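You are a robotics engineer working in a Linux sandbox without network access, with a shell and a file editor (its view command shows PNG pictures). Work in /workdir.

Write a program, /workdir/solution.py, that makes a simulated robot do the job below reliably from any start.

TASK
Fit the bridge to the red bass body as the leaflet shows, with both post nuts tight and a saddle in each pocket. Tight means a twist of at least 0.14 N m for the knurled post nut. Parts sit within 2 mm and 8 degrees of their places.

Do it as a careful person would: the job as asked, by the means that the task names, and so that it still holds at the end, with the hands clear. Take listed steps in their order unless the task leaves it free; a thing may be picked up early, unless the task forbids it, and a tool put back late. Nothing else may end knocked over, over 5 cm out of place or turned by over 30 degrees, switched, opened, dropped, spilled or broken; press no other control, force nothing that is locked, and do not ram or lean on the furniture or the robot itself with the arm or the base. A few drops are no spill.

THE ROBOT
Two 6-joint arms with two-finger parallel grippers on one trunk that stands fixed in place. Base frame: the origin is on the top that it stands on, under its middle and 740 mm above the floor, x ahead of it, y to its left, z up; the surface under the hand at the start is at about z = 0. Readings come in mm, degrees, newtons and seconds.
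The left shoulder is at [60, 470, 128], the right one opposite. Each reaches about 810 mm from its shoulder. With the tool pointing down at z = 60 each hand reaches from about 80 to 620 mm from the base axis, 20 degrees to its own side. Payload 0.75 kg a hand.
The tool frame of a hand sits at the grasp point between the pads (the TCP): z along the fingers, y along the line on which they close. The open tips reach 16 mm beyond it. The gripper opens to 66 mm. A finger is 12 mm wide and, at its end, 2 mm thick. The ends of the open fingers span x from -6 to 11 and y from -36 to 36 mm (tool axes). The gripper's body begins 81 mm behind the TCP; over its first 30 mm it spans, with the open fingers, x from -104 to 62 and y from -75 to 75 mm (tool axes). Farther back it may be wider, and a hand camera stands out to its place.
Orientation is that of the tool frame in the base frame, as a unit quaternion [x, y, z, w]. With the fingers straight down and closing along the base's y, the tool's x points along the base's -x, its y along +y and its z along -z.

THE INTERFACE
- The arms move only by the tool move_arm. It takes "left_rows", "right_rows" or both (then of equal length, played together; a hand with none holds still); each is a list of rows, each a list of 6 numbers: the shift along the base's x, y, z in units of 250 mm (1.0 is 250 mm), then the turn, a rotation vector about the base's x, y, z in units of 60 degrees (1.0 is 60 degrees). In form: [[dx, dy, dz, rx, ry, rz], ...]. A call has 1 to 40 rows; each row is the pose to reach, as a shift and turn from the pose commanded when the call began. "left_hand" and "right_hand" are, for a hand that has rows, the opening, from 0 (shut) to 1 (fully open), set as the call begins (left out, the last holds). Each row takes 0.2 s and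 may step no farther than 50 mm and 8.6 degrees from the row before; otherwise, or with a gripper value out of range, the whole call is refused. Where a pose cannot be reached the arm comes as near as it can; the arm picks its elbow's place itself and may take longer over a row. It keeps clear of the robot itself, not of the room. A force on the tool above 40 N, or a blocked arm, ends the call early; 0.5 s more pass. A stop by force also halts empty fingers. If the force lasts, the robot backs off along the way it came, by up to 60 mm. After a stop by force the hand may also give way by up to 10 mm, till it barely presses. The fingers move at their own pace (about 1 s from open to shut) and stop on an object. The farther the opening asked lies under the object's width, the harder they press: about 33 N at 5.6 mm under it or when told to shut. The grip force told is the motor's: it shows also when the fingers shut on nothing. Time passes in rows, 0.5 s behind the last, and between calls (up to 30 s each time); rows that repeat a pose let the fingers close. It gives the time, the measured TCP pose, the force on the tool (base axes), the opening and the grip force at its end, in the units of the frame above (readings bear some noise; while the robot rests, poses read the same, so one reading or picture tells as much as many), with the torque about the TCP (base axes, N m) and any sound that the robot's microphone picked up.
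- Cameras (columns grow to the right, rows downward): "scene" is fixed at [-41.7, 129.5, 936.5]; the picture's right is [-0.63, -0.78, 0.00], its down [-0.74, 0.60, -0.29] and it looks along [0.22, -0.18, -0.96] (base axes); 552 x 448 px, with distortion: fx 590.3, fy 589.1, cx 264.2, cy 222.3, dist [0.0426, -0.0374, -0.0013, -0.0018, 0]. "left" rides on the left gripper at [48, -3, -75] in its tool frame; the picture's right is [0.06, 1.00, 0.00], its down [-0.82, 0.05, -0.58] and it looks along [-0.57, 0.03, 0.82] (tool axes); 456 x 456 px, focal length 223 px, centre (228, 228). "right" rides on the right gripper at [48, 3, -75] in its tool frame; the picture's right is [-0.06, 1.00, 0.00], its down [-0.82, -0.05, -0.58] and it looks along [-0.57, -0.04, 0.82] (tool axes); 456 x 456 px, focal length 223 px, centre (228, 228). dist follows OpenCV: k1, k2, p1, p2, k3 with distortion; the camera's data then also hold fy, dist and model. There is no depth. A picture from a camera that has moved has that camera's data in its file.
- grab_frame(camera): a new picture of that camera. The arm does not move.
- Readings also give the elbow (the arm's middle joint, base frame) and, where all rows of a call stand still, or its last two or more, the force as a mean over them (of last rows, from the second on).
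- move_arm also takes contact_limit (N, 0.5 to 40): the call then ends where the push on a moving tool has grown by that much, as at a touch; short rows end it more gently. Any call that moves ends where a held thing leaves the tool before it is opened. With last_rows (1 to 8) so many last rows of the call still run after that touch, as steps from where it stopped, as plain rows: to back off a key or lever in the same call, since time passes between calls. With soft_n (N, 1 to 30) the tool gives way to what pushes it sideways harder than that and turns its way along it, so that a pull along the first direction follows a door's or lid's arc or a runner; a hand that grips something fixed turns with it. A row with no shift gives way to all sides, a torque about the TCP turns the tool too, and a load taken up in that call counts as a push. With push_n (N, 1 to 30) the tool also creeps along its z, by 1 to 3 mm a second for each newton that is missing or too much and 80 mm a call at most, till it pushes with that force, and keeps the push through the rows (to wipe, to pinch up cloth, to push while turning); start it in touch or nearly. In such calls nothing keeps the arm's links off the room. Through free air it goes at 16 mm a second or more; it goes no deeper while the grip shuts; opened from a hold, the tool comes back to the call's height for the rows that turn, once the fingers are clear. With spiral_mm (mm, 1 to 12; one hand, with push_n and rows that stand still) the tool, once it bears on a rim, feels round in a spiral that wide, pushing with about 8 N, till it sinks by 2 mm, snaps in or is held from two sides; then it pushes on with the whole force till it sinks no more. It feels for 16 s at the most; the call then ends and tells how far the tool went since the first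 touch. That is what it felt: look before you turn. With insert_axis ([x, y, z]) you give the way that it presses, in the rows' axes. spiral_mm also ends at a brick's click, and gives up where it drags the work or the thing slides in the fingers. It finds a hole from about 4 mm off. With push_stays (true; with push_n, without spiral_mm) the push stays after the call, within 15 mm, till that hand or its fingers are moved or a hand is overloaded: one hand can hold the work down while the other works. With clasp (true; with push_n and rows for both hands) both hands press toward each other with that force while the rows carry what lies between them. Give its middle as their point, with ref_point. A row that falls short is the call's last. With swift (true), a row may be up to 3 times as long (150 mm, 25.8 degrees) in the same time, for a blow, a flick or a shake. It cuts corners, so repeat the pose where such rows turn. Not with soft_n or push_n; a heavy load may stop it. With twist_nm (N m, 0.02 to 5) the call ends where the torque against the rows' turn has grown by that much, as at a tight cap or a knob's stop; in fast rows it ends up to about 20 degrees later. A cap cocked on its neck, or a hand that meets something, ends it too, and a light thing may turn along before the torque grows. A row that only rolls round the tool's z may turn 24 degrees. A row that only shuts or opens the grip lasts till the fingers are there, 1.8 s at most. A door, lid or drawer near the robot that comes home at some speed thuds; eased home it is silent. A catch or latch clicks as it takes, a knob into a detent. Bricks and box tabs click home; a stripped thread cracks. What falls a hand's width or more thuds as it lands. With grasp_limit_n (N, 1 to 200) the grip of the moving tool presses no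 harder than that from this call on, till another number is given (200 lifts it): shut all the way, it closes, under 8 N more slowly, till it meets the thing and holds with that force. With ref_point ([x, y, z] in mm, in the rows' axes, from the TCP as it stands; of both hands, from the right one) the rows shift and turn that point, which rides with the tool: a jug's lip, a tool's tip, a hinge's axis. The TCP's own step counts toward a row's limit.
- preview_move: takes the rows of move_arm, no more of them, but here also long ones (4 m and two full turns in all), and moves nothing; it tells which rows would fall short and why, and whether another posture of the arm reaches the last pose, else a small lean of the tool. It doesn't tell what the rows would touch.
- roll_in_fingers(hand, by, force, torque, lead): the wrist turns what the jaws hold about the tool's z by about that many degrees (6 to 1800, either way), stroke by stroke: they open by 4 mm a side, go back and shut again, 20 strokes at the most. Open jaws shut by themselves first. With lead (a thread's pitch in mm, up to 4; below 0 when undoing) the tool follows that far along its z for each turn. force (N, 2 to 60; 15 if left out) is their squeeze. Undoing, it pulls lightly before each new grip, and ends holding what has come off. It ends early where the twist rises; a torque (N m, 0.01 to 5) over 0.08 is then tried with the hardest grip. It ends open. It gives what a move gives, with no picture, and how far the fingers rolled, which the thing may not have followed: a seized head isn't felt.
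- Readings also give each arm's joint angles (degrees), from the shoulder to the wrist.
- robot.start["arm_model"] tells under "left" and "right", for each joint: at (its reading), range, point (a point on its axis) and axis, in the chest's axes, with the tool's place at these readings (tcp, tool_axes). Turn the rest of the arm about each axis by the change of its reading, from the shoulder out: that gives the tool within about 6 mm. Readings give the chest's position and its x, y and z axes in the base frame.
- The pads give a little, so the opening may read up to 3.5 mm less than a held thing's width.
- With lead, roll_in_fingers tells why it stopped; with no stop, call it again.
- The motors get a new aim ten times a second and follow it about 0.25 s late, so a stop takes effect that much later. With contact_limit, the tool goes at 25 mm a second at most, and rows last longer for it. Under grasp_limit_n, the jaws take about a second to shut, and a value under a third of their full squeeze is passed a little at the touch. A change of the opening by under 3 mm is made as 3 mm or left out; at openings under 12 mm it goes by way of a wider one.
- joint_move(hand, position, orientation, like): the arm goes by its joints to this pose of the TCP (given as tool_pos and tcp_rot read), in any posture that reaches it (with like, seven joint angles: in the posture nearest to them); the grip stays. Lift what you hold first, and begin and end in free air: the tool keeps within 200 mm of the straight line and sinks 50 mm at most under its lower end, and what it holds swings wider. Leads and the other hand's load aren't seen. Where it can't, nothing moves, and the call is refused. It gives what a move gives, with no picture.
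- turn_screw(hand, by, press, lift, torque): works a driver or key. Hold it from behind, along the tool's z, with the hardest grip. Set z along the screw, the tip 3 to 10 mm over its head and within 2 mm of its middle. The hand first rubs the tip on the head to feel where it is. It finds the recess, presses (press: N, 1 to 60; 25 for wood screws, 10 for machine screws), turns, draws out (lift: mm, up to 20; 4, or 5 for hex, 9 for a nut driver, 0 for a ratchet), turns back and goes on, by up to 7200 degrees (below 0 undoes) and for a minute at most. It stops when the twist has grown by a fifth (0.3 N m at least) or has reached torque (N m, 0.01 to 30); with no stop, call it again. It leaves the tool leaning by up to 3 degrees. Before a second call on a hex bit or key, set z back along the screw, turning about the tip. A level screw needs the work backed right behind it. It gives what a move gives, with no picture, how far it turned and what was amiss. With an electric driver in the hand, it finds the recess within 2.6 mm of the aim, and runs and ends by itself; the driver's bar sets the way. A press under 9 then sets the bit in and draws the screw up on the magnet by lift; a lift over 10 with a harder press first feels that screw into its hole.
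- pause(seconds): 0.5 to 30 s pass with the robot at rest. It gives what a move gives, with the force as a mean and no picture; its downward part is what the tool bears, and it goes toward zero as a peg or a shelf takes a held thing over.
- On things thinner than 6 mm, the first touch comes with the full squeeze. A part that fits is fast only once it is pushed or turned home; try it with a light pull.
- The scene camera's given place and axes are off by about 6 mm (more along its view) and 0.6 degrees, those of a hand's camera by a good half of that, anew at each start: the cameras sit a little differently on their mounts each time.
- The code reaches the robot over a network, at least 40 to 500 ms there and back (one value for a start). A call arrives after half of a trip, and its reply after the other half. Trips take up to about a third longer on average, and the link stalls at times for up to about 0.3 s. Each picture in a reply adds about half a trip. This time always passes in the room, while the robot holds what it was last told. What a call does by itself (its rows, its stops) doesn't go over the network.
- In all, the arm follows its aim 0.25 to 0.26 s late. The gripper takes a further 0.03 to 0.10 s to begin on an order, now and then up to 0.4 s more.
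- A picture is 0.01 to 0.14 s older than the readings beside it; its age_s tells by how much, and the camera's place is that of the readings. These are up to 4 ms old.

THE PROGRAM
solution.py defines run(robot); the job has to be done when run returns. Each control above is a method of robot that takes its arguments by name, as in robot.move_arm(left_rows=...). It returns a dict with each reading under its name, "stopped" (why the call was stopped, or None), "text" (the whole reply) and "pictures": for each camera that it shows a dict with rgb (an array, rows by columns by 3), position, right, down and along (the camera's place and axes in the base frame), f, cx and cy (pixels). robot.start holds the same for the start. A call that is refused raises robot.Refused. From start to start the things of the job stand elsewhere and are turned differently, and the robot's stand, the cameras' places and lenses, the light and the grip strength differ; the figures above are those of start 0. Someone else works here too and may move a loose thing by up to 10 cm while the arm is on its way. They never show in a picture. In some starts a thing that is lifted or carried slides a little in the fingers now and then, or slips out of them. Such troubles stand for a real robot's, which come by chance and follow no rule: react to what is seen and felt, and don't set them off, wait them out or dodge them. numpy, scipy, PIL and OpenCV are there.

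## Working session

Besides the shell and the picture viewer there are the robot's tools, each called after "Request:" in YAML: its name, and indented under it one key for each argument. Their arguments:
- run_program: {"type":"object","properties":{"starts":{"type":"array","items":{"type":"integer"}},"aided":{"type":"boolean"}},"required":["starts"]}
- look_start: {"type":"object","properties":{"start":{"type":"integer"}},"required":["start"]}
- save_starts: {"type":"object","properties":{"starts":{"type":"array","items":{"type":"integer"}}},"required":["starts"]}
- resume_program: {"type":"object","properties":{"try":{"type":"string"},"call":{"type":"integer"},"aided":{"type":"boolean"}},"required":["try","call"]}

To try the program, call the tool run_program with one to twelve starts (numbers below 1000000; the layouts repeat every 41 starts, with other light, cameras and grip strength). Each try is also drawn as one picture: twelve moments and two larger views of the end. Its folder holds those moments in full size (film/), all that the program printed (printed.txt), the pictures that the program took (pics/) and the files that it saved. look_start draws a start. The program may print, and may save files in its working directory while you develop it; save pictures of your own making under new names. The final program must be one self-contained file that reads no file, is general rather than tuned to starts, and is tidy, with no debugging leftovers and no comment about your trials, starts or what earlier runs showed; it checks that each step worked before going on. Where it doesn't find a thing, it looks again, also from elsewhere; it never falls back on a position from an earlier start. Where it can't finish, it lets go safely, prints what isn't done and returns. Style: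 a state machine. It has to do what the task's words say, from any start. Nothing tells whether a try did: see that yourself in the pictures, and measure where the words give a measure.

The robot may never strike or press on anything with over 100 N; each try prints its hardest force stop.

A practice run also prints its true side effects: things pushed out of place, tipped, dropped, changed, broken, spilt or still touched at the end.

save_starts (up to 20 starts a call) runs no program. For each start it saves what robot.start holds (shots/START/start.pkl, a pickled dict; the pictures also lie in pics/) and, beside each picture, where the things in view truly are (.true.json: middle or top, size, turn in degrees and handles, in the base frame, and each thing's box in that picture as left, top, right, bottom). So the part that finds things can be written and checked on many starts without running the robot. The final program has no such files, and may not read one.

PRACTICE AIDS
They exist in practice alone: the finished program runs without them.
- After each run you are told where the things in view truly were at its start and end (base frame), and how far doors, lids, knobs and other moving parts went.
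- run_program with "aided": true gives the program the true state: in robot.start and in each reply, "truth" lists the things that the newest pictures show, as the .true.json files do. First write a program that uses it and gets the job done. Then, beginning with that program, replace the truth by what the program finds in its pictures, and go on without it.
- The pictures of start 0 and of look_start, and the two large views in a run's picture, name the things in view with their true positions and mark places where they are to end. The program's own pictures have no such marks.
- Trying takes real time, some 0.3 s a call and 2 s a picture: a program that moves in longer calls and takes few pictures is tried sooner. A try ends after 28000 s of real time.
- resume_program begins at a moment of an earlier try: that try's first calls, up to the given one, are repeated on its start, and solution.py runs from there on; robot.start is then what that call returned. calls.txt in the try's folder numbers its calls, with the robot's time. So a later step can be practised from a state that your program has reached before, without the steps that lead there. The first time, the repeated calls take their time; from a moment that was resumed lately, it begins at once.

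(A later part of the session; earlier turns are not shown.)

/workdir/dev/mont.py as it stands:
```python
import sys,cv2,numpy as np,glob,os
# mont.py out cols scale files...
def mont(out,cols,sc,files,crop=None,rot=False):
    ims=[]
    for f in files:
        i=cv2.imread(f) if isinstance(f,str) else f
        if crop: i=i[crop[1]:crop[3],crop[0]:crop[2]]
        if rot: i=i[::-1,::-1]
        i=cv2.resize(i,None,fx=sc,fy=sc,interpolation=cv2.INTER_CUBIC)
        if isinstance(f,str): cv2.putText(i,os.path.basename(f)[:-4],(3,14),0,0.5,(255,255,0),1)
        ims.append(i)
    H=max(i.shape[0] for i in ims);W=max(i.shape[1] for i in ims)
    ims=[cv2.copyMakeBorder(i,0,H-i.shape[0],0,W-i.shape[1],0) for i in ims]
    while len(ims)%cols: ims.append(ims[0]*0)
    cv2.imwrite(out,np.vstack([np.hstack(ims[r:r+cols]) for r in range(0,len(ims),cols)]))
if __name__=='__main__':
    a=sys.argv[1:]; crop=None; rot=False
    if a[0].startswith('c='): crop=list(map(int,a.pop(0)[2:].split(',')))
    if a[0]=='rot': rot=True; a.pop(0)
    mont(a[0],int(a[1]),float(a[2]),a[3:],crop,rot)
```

View /workdir/tmp/a.png

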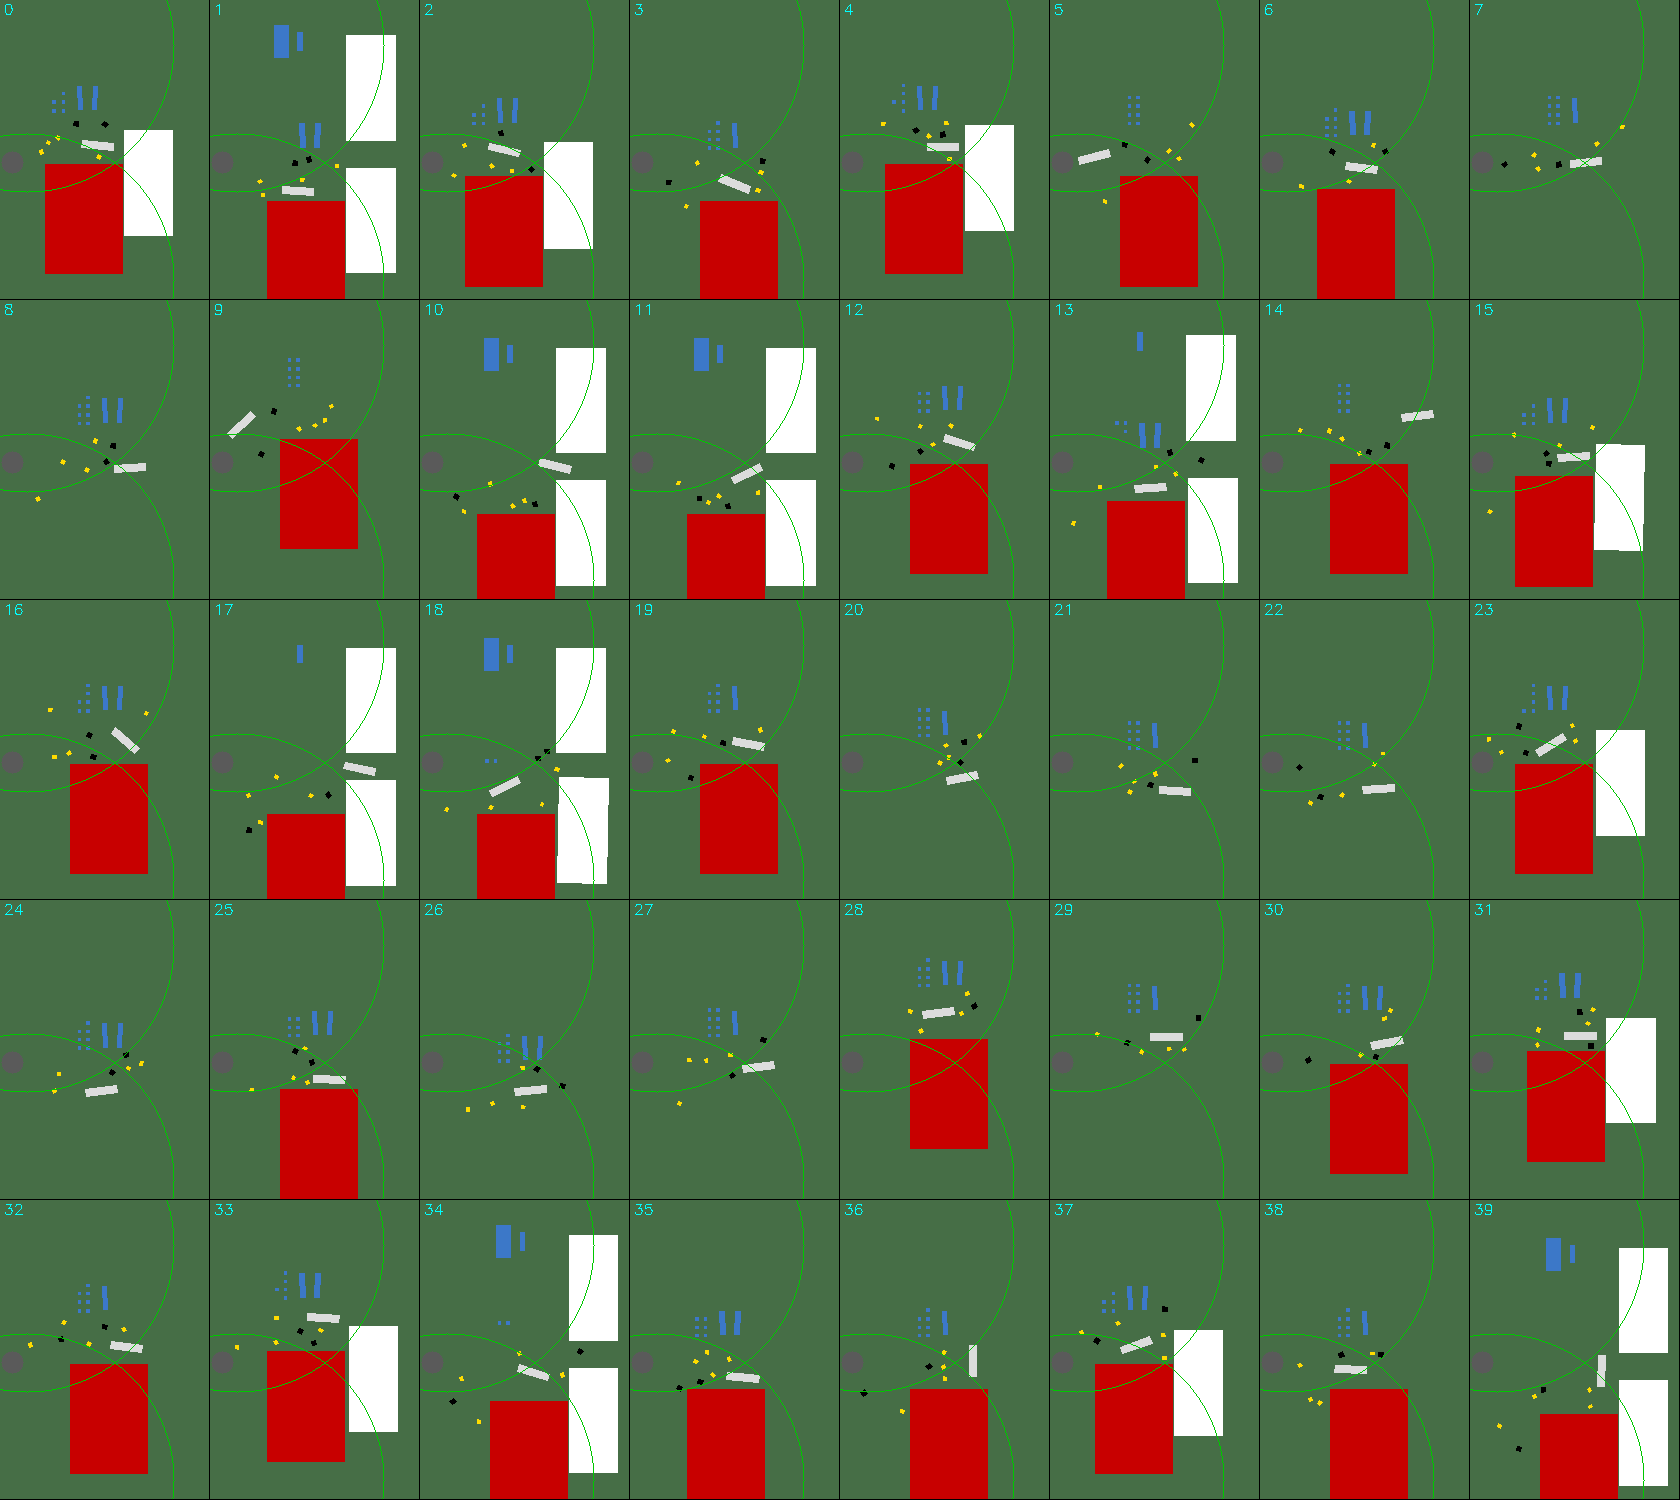

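```bash
cd /workdir; cat > tmp/q.py <<'E'
import cv2,numpy as np
C=[('040',302,22),('043',407,152),('047',62,94),('047',257,274),('050',262,213),('054',227,166),('057',224,188),('057',388,202),('061',252,259),('047',210,82),('054',300,28),('057',163,32),('061',216,178),('043',335,121),('040',160,154)]
ims=[]
for n,u,v in C:
    im=cv2.copyMakeBorder(cv2.imread(f'runs/005_start4/pics/{n}_left.png'),40,40,40,40,0)[v:v+80,u:u+80]
    ims.append(cv2.resize((255*(im/255.)**.75).astype(np.uint8),None,fx=4.5,fy=4.5,interpolation=cv2.INTER_CUBIC))
cv2.imwrite('tmp/a.png',np.vstack([np.hstack(ims[i:i+5]) for i in range(0,15,5)]))
E
python3 tmp/q.py
```

```text
(no output)
```

View /workdir/tmp/a.png

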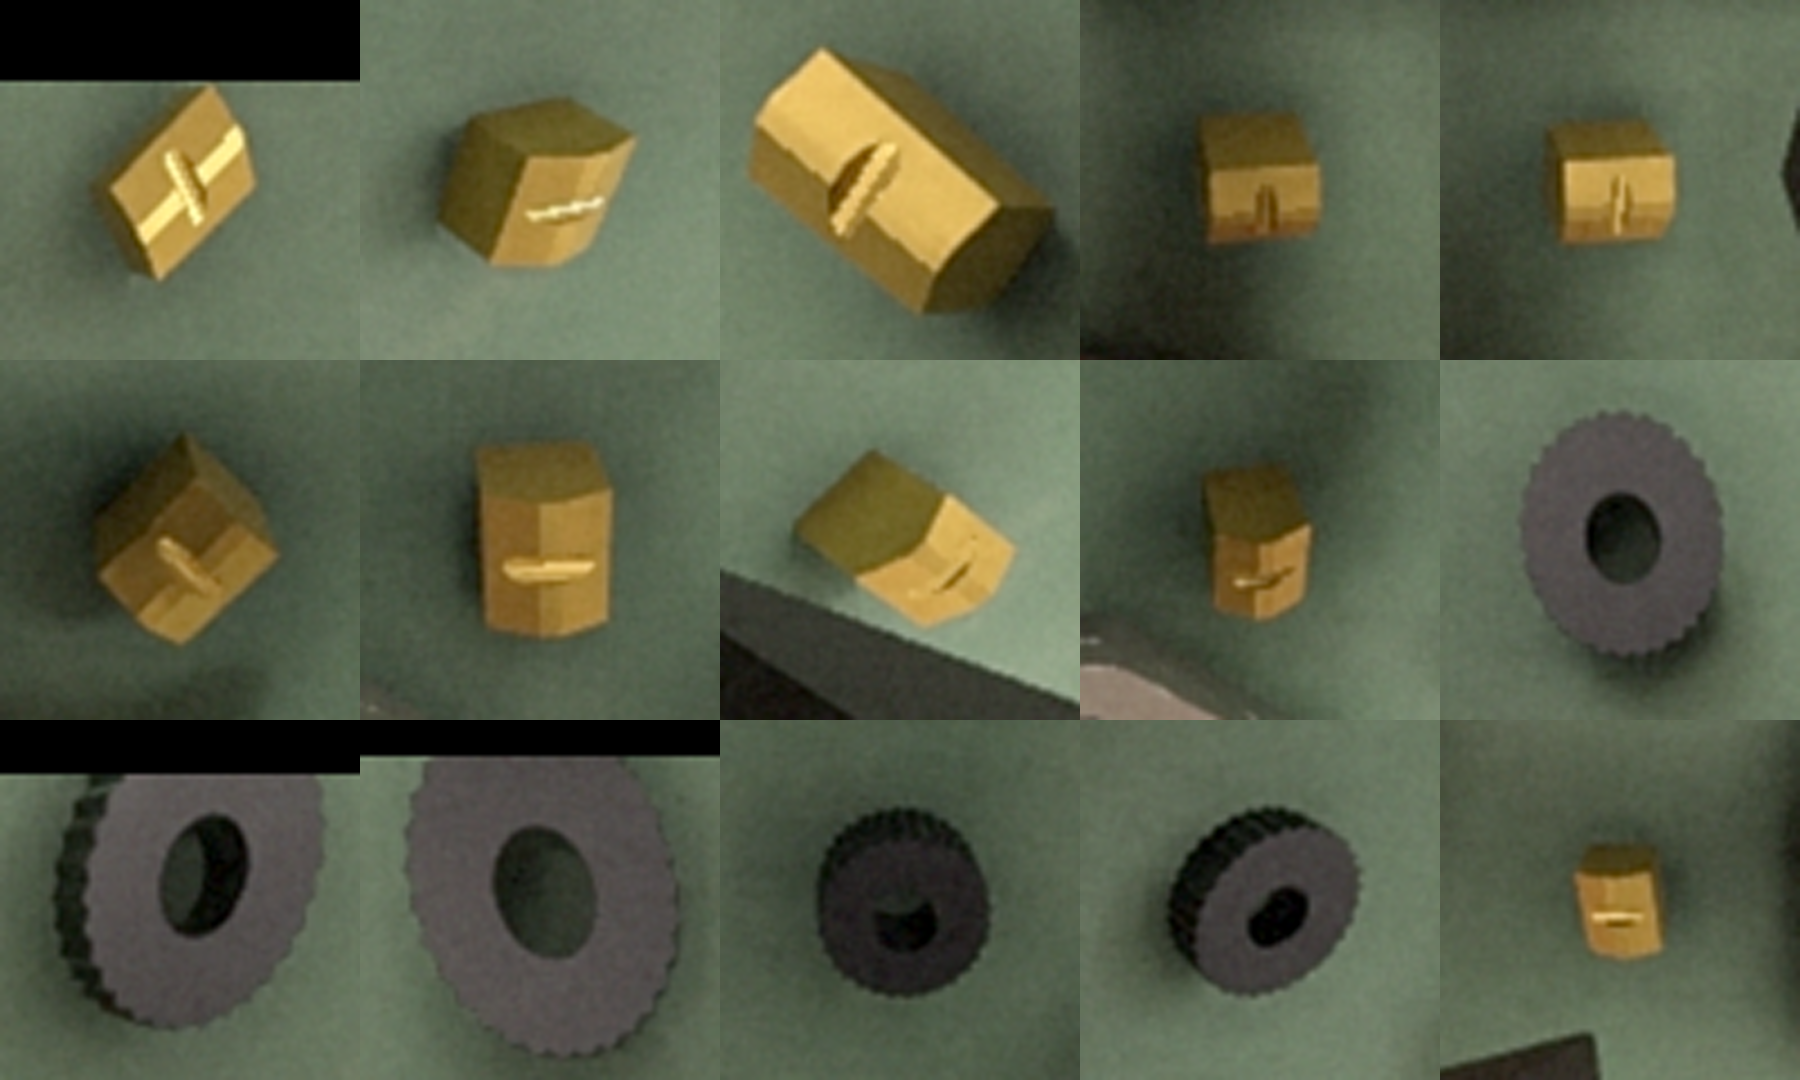

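```bash
cd /workdir; cat > tmp/q.py <<'E'
import pickle,json,numpy as np,cv2
np.set_printoptions(precision=2,suppress=True,linewidth=200)
for s in range(0,40):
    st=pickle.load(open(f'shots/{s}/start.pkl','rb')); out=[]
    for c in('left','right'):
        im=cv2.GaussianBlur(st['pictures'][c]['rgb'].astype(np.float32),(0,0),1)+4
        a=np.log(im[...,0]/im[...,1]); b=np.log(im[...,2]/im[...,1]); m=(a<-.12)&(b<-.03)&(im[...,1]>40)
        out.append('%s n%5d G%s a%s b%s'%(c[0],m.sum(),np.percentile(im[m][:,1],[5,50,95]).round(),np.percentile(a[m],[3,50,97]),np.percentile(b[m],[3,50,97])))
    print(s,*out)
E
python3 tmp/q.py; python3 dev/mont.py tmp/a.png 8 0.5 shots/{1,3,5,7,9,10,13,14,17,18,21,24,28,34,36,39}/pics/000_{left,right}.png
```

```text
0 l n73401 G[ 84. 122. 142.] a[-0.24 -0.2  -0.17] b[-0.24 -0.2  -0.18] r n23427 G[ 67.  89. 110.] a[-0.3  -0.25 -0.17] b[-0.25 -0.22 -0.19]
1 l n80416 G[ 95. 131. 148.] a[-0.23 -0.2  -0.17] b[-0.21 -0.18 -0.17] r n19522 G[ 60.  83. 121.] a[-0.19 -0.15 -0.12] b[-0.29 -0.25 -0.22]
2 l n61157 G[ 60. 103. 149.] a[-0.22 -0.18 -0.15] b[-0.3  -0.23 -0.21] r n23299 G[ 59.  86. 115.] a[-0.22 -0.18 -0.14] b[-0.26 -0.23 -0.2 ]
3 l n77701 G[ 73. 111. 135.] a[-0.23 -0.2  -0.16] b[-0.21 -0.17 -0.15] r n24697 G[ 72. 108. 157.] a[-0.2  -0.16 -0.12] b[-0.24 -0.2  -0.18]
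4 l n69284 G[ 83. 118. 146.] a[-0.18 -0.15 -0.13] b[-0.31 -0.25 -0.23] r n36163 G[ 74. 110. 123.] a[-0.22 -0.19 -0.16] b[-0.31 -0.27 -0.24]
5 l n74597 G[ 84. 119. 146.] a[-0.21 -0.19 -0.16] b[-0.28 -0.23 -0.21] r n44203 G[ 98. 123. 154.] a[-0.22 -0.2  -0.16] b[-0.24 -0.21 -0.19]
6 l n64381 G[ 79. 117. 149.] a[-0.22 -0.19 -0.15] b[-0.31 -0.26 -0.23] r n30187 G[ 78. 100. 136.] a[-0.2  -0.16 -0.12] b[-0.33 -0.29 -0.25]
7 l n70203 G[ 96. 139. 188.] a[-0.17 -0.15 -0.12] b[-0.31 -0.25 -0.22] r n58925 G[ 87. 113. 141.] a[-0.23 -0.19 -0.15] b[-0.29 -0.24 -0.21]
8 l n70850 G[104. 135. 157.] a[-0.18 -0.15 -0.13] b[-0.23 -0.2  -0.19] r n62650 G[ 85. 116. 142.] a[-0.22 -0.17 -0.14] b[-0.28 -0.23 -0.21]
9 l n50861 G[ 90. 124. 150.] a[-0.15 -0.13 -0.12] b[-0.31 -0.26 -0.24] r n62440 G[ 73. 125. 147.] a[-0.18 -0.14 -0.12] b[-0.34 -0.29 -0.27]
10 l n76417 G[113. 143. 166.] a[-0.23 -0.2  -0.17] b[-0.28 -0.26 -0.24] r n34939 G[ 87. 113. 162.] a[-0.26 -0.22 -0.17] b[-0.27 -0.23 -0.21]
11 l n79504 G[105. 132. 150.] a[-0.23 -0.2  -0.18] b[-0.25 -0.22 -0.21] r n30912 G[ 75. 123. 139.] a[-0.24 -0.2  -0.16] b[-0.28 -0.23 -0.21]
12 l n72669 G[ 82. 119. 156.] a[-0.22 -0.19 -0.15] b[-0.29 -0.24 -0.22] r n38821 G[ 89. 114. 137.] a[-0.18 -0.15 -0.12] b[-0.32 -0.28 -0.26]
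13 l n81512 G[ 87. 116. 139.] a[-0.18 -0.15 -0.13] b[-0.25 -0.22 -0.2 ] r n46146 G[ 94. 122. 169.] a[-0.2  -0.16 -0.13] b[-0.27 -0.23 -0.2 ]
14 l n74342 G[ 93. 122. 157.] a[-0.21 -0.19 -0.16] b[-0.22 -0.18 -0.17] r n38040 G[ 85. 120. 136.] a[-0.19 -0.15 -0.12] b[-0.29 -0.24 -0.23]
15 l n63936 G[ 75. 107. 128.] a[-0.27 -0.23 -0.19] b[-0.22 -0.18 -0.16] r n20379 G[ 61.  95. 123.] a[-0.28 -0.24 -0.16] b[-0.25 -0.22 -0.19]
16 l n70631 G[ 70. 107. 133.] a[-0.2  -0.17 -0.14] b[-0.27 -0.23 -0.2 ] r n43334 G[ 78. 102. 131.] a[-0.21 -0.17 -0.13] b[-0.28 -0.24 -0.21]
17 l n84071 G[105. 131. 151.] a[-0.21 -0.18 -0.16] b[-0.24 -0.22 -0.2 ] r n29210 G[ 79.  99. 138.] a[-0.22 -0.19 -0.15] b[-0.27 -0.25 -0.22]
18 l n80199 G[ 99. 137. 169.] a[-0.24 -0.21 -0.18] b[-0.19 -0.16 -0.15] r n18075 G[ 68.  96. 146.] a[-0.17 -0.14 -0.12] b[-0.29 -0.25 -0.22]
19 l n68481 G[ 80. 129. 166.] a[-0.21 -0.18 -0.14] b[-0.27 -0.22 -0.18] r n41798 G[ 80.  98. 139.] a[-0.24 -0.2  -0.16] b[-0.26 -0.23 -0.2 ]
20 l n71759 G[ 79. 116. 142.] a[-0.23 -0.21 -0.17] b[-0.29 -0.23 -0.2 ] r n62757 G[ 89. 115. 150.] a[-0.18 -0.15 -0.12] b[-0.3  -0.26 -0.24]
21 l n83852 G[ 87. 132. 172.] a[-0.21 -0.18 -0.15] b[-0.3  -0.24 -0.22] r n45118 G[ 81. 120. 150.] a[-0.21 -0.17 -0.14] b[-0.33 -0.28 -0.25]
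22 l n70800 G[ 85. 121. 152.] a[-0.17 -0.14 -0.12] b[-0.35 -0.3  -0.28] r n67538 G[ 88. 114. 156.] a[-0.21 -0.17 -0.14] b[-0.34 -0.29 -0.26]
23 l n67630 G[106. 160. 194.] a[-0.17 -0.14 -0.12] b[-0.29 -0.24 -0.22] r n29165 G[ 96. 127. 145.] a[-0.17 -0.14 -0.12] b[-0.3  -0.26 -0.25]
24 l n74788 G[ 81. 141. 170.] a[-0.34 -0.3  -0.2 ] b[-0.15 -0.11 -0.09] r n43320 G[ 74. 120. 168.] a[-0.28 -0.23 -0.17] b[-0.2  -0.16 -0.13]
25 l n63341 G[ 88. 129. 158.] a[-0.17 -0.14 -0.12] b[-0.28 -0.23 -0.21] r n35432 G[ 72. 106. 134.] a[-0.22 -0.18 -0.13] b[-0.27 -0.22 -0.19]
26 l n70649 G[ 72. 125. 160.] a[-0.23 -0.19 -0.15] b[-0.23 -0.19 -0.16] r n38205 G[ 74. 109. 151.] a[-0.24 -0.21 -0.15] b[-0.24 -0.21 -0.17]
27 l n72053 G[ 80. 116. 143.] a[-0.21 -0.18 -0.15] b[-0.28 -0.23 -0.22] r n70560 G[ 95. 119. 152.] a[-0.21 -0.18 -0.15] b[-0.26 -0.22 -0.2 ]
28 l n64011 G[ 70. 135. 179.] a[-0.28 -0.24 -0.18] b[-0.22 -0.17 -0.15] r n65135 G[ 72. 107. 157.] a[-0.31 -0.26 -0.19] b[-0.2  -0.17 -0.14]
29 l n77222 G[ 76. 127. 172.] a[-0.24 -0.21 -0.17] b[-0.29 -0.23 -0.2 ] r n53450 G[102. 133. 166.] a[-0.17 -0.14 -0.12] b[-0.31 -0.27 -0.25]
30 l n69898 G[ 76. 110. 136.] a[-0.22 -0.19 -0.15] b[-0.24 -0.2  -0.16] r n48819 G[ 71.  93. 114.] a[-0.27 -0.22 -0.17] b[-0.24 -0.2  -0.17]
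31 l n68703 G[ 81. 117. 146.] a[-0.22 -0.19 -0.16] b[-0.25 -0.21 -0.19] r n23063 G[ 78. 113. 124.] a[-0.21 -0.18 -0.15] b[-0.23 -0.19 -0.18]
32 l n74408 G[ 84. 132. 165.] a[-0.23 -0.2  -0.17] b[-0.26 -0.21 -0.19] r n51295 G[ 67. 147. 175.] a[-0.33 -0.3  -0.22] b[-0.17 -0.14 -0.12]
33 l n68928 G[ 70. 106. 134.] a[-0.23 -0.19 -0.16] b[-0.24 -0.19 -0.17] r n28440 G[ 82. 115. 133.] a[-0.2  -0.16 -0.13] b[-0.26 -0.22 -0.2 ]
34 l n78817 G[ 96. 136. 156.] a[-0.35 -0.32 -0.14] b[-0.24 -0.2  -0.11] r n30102 G[ 72.  87. 102.] a[-0.16 -0.14 -0.12] b[-0.39 -0.36 -0.32]
35 l n26332 G[ 57.  91. 119.] a[-0.15 -0.13 -0.12] b[-0.32 -0.25 -0.23] r n27498 G[ 65.  89. 103.] a[-0.18 -0.15 -0.12] b[-0.32 -0.29 -0.25]
36 l n78021 G[ 83. 115. 155.] a[-0.23 -0.2  -0.16] b[-0.32 -0.27 -0.24] r n63299 G[ 80. 104. 133.] a[-0.27 -0.23 -0.19] b[-0.29 -0.25 -0.22]
37 l n61756 G[ 85. 120. 140.] a[-0.24 -0.21 -0.17] b[-0.21 -0.18 -0.15] r n33347 G[ 83. 103. 123.] a[-0.23 -0.21 -0.17] b[-0.2  -0.18 -0.16]
38 l n76146 G[ 87. 133. 157.] a[-0.19 -0.16 -0.13] b[-0.31 -0.26 -0.24] r n32927 G[ 56.  86. 124.] a[-0.28 -0.24 -0.19] b[-0.31 -0.27 -0.23]
39 l n77010 G[105. 135. 153.] a[-0.22 -0.19 -0.16] b[-0.29 -0.26 -0.24] r n44616 G[ 67.  84. 143.] a[-0.22 -0.18 -0.13] b[-0.32 -0.28 -0.23]
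```

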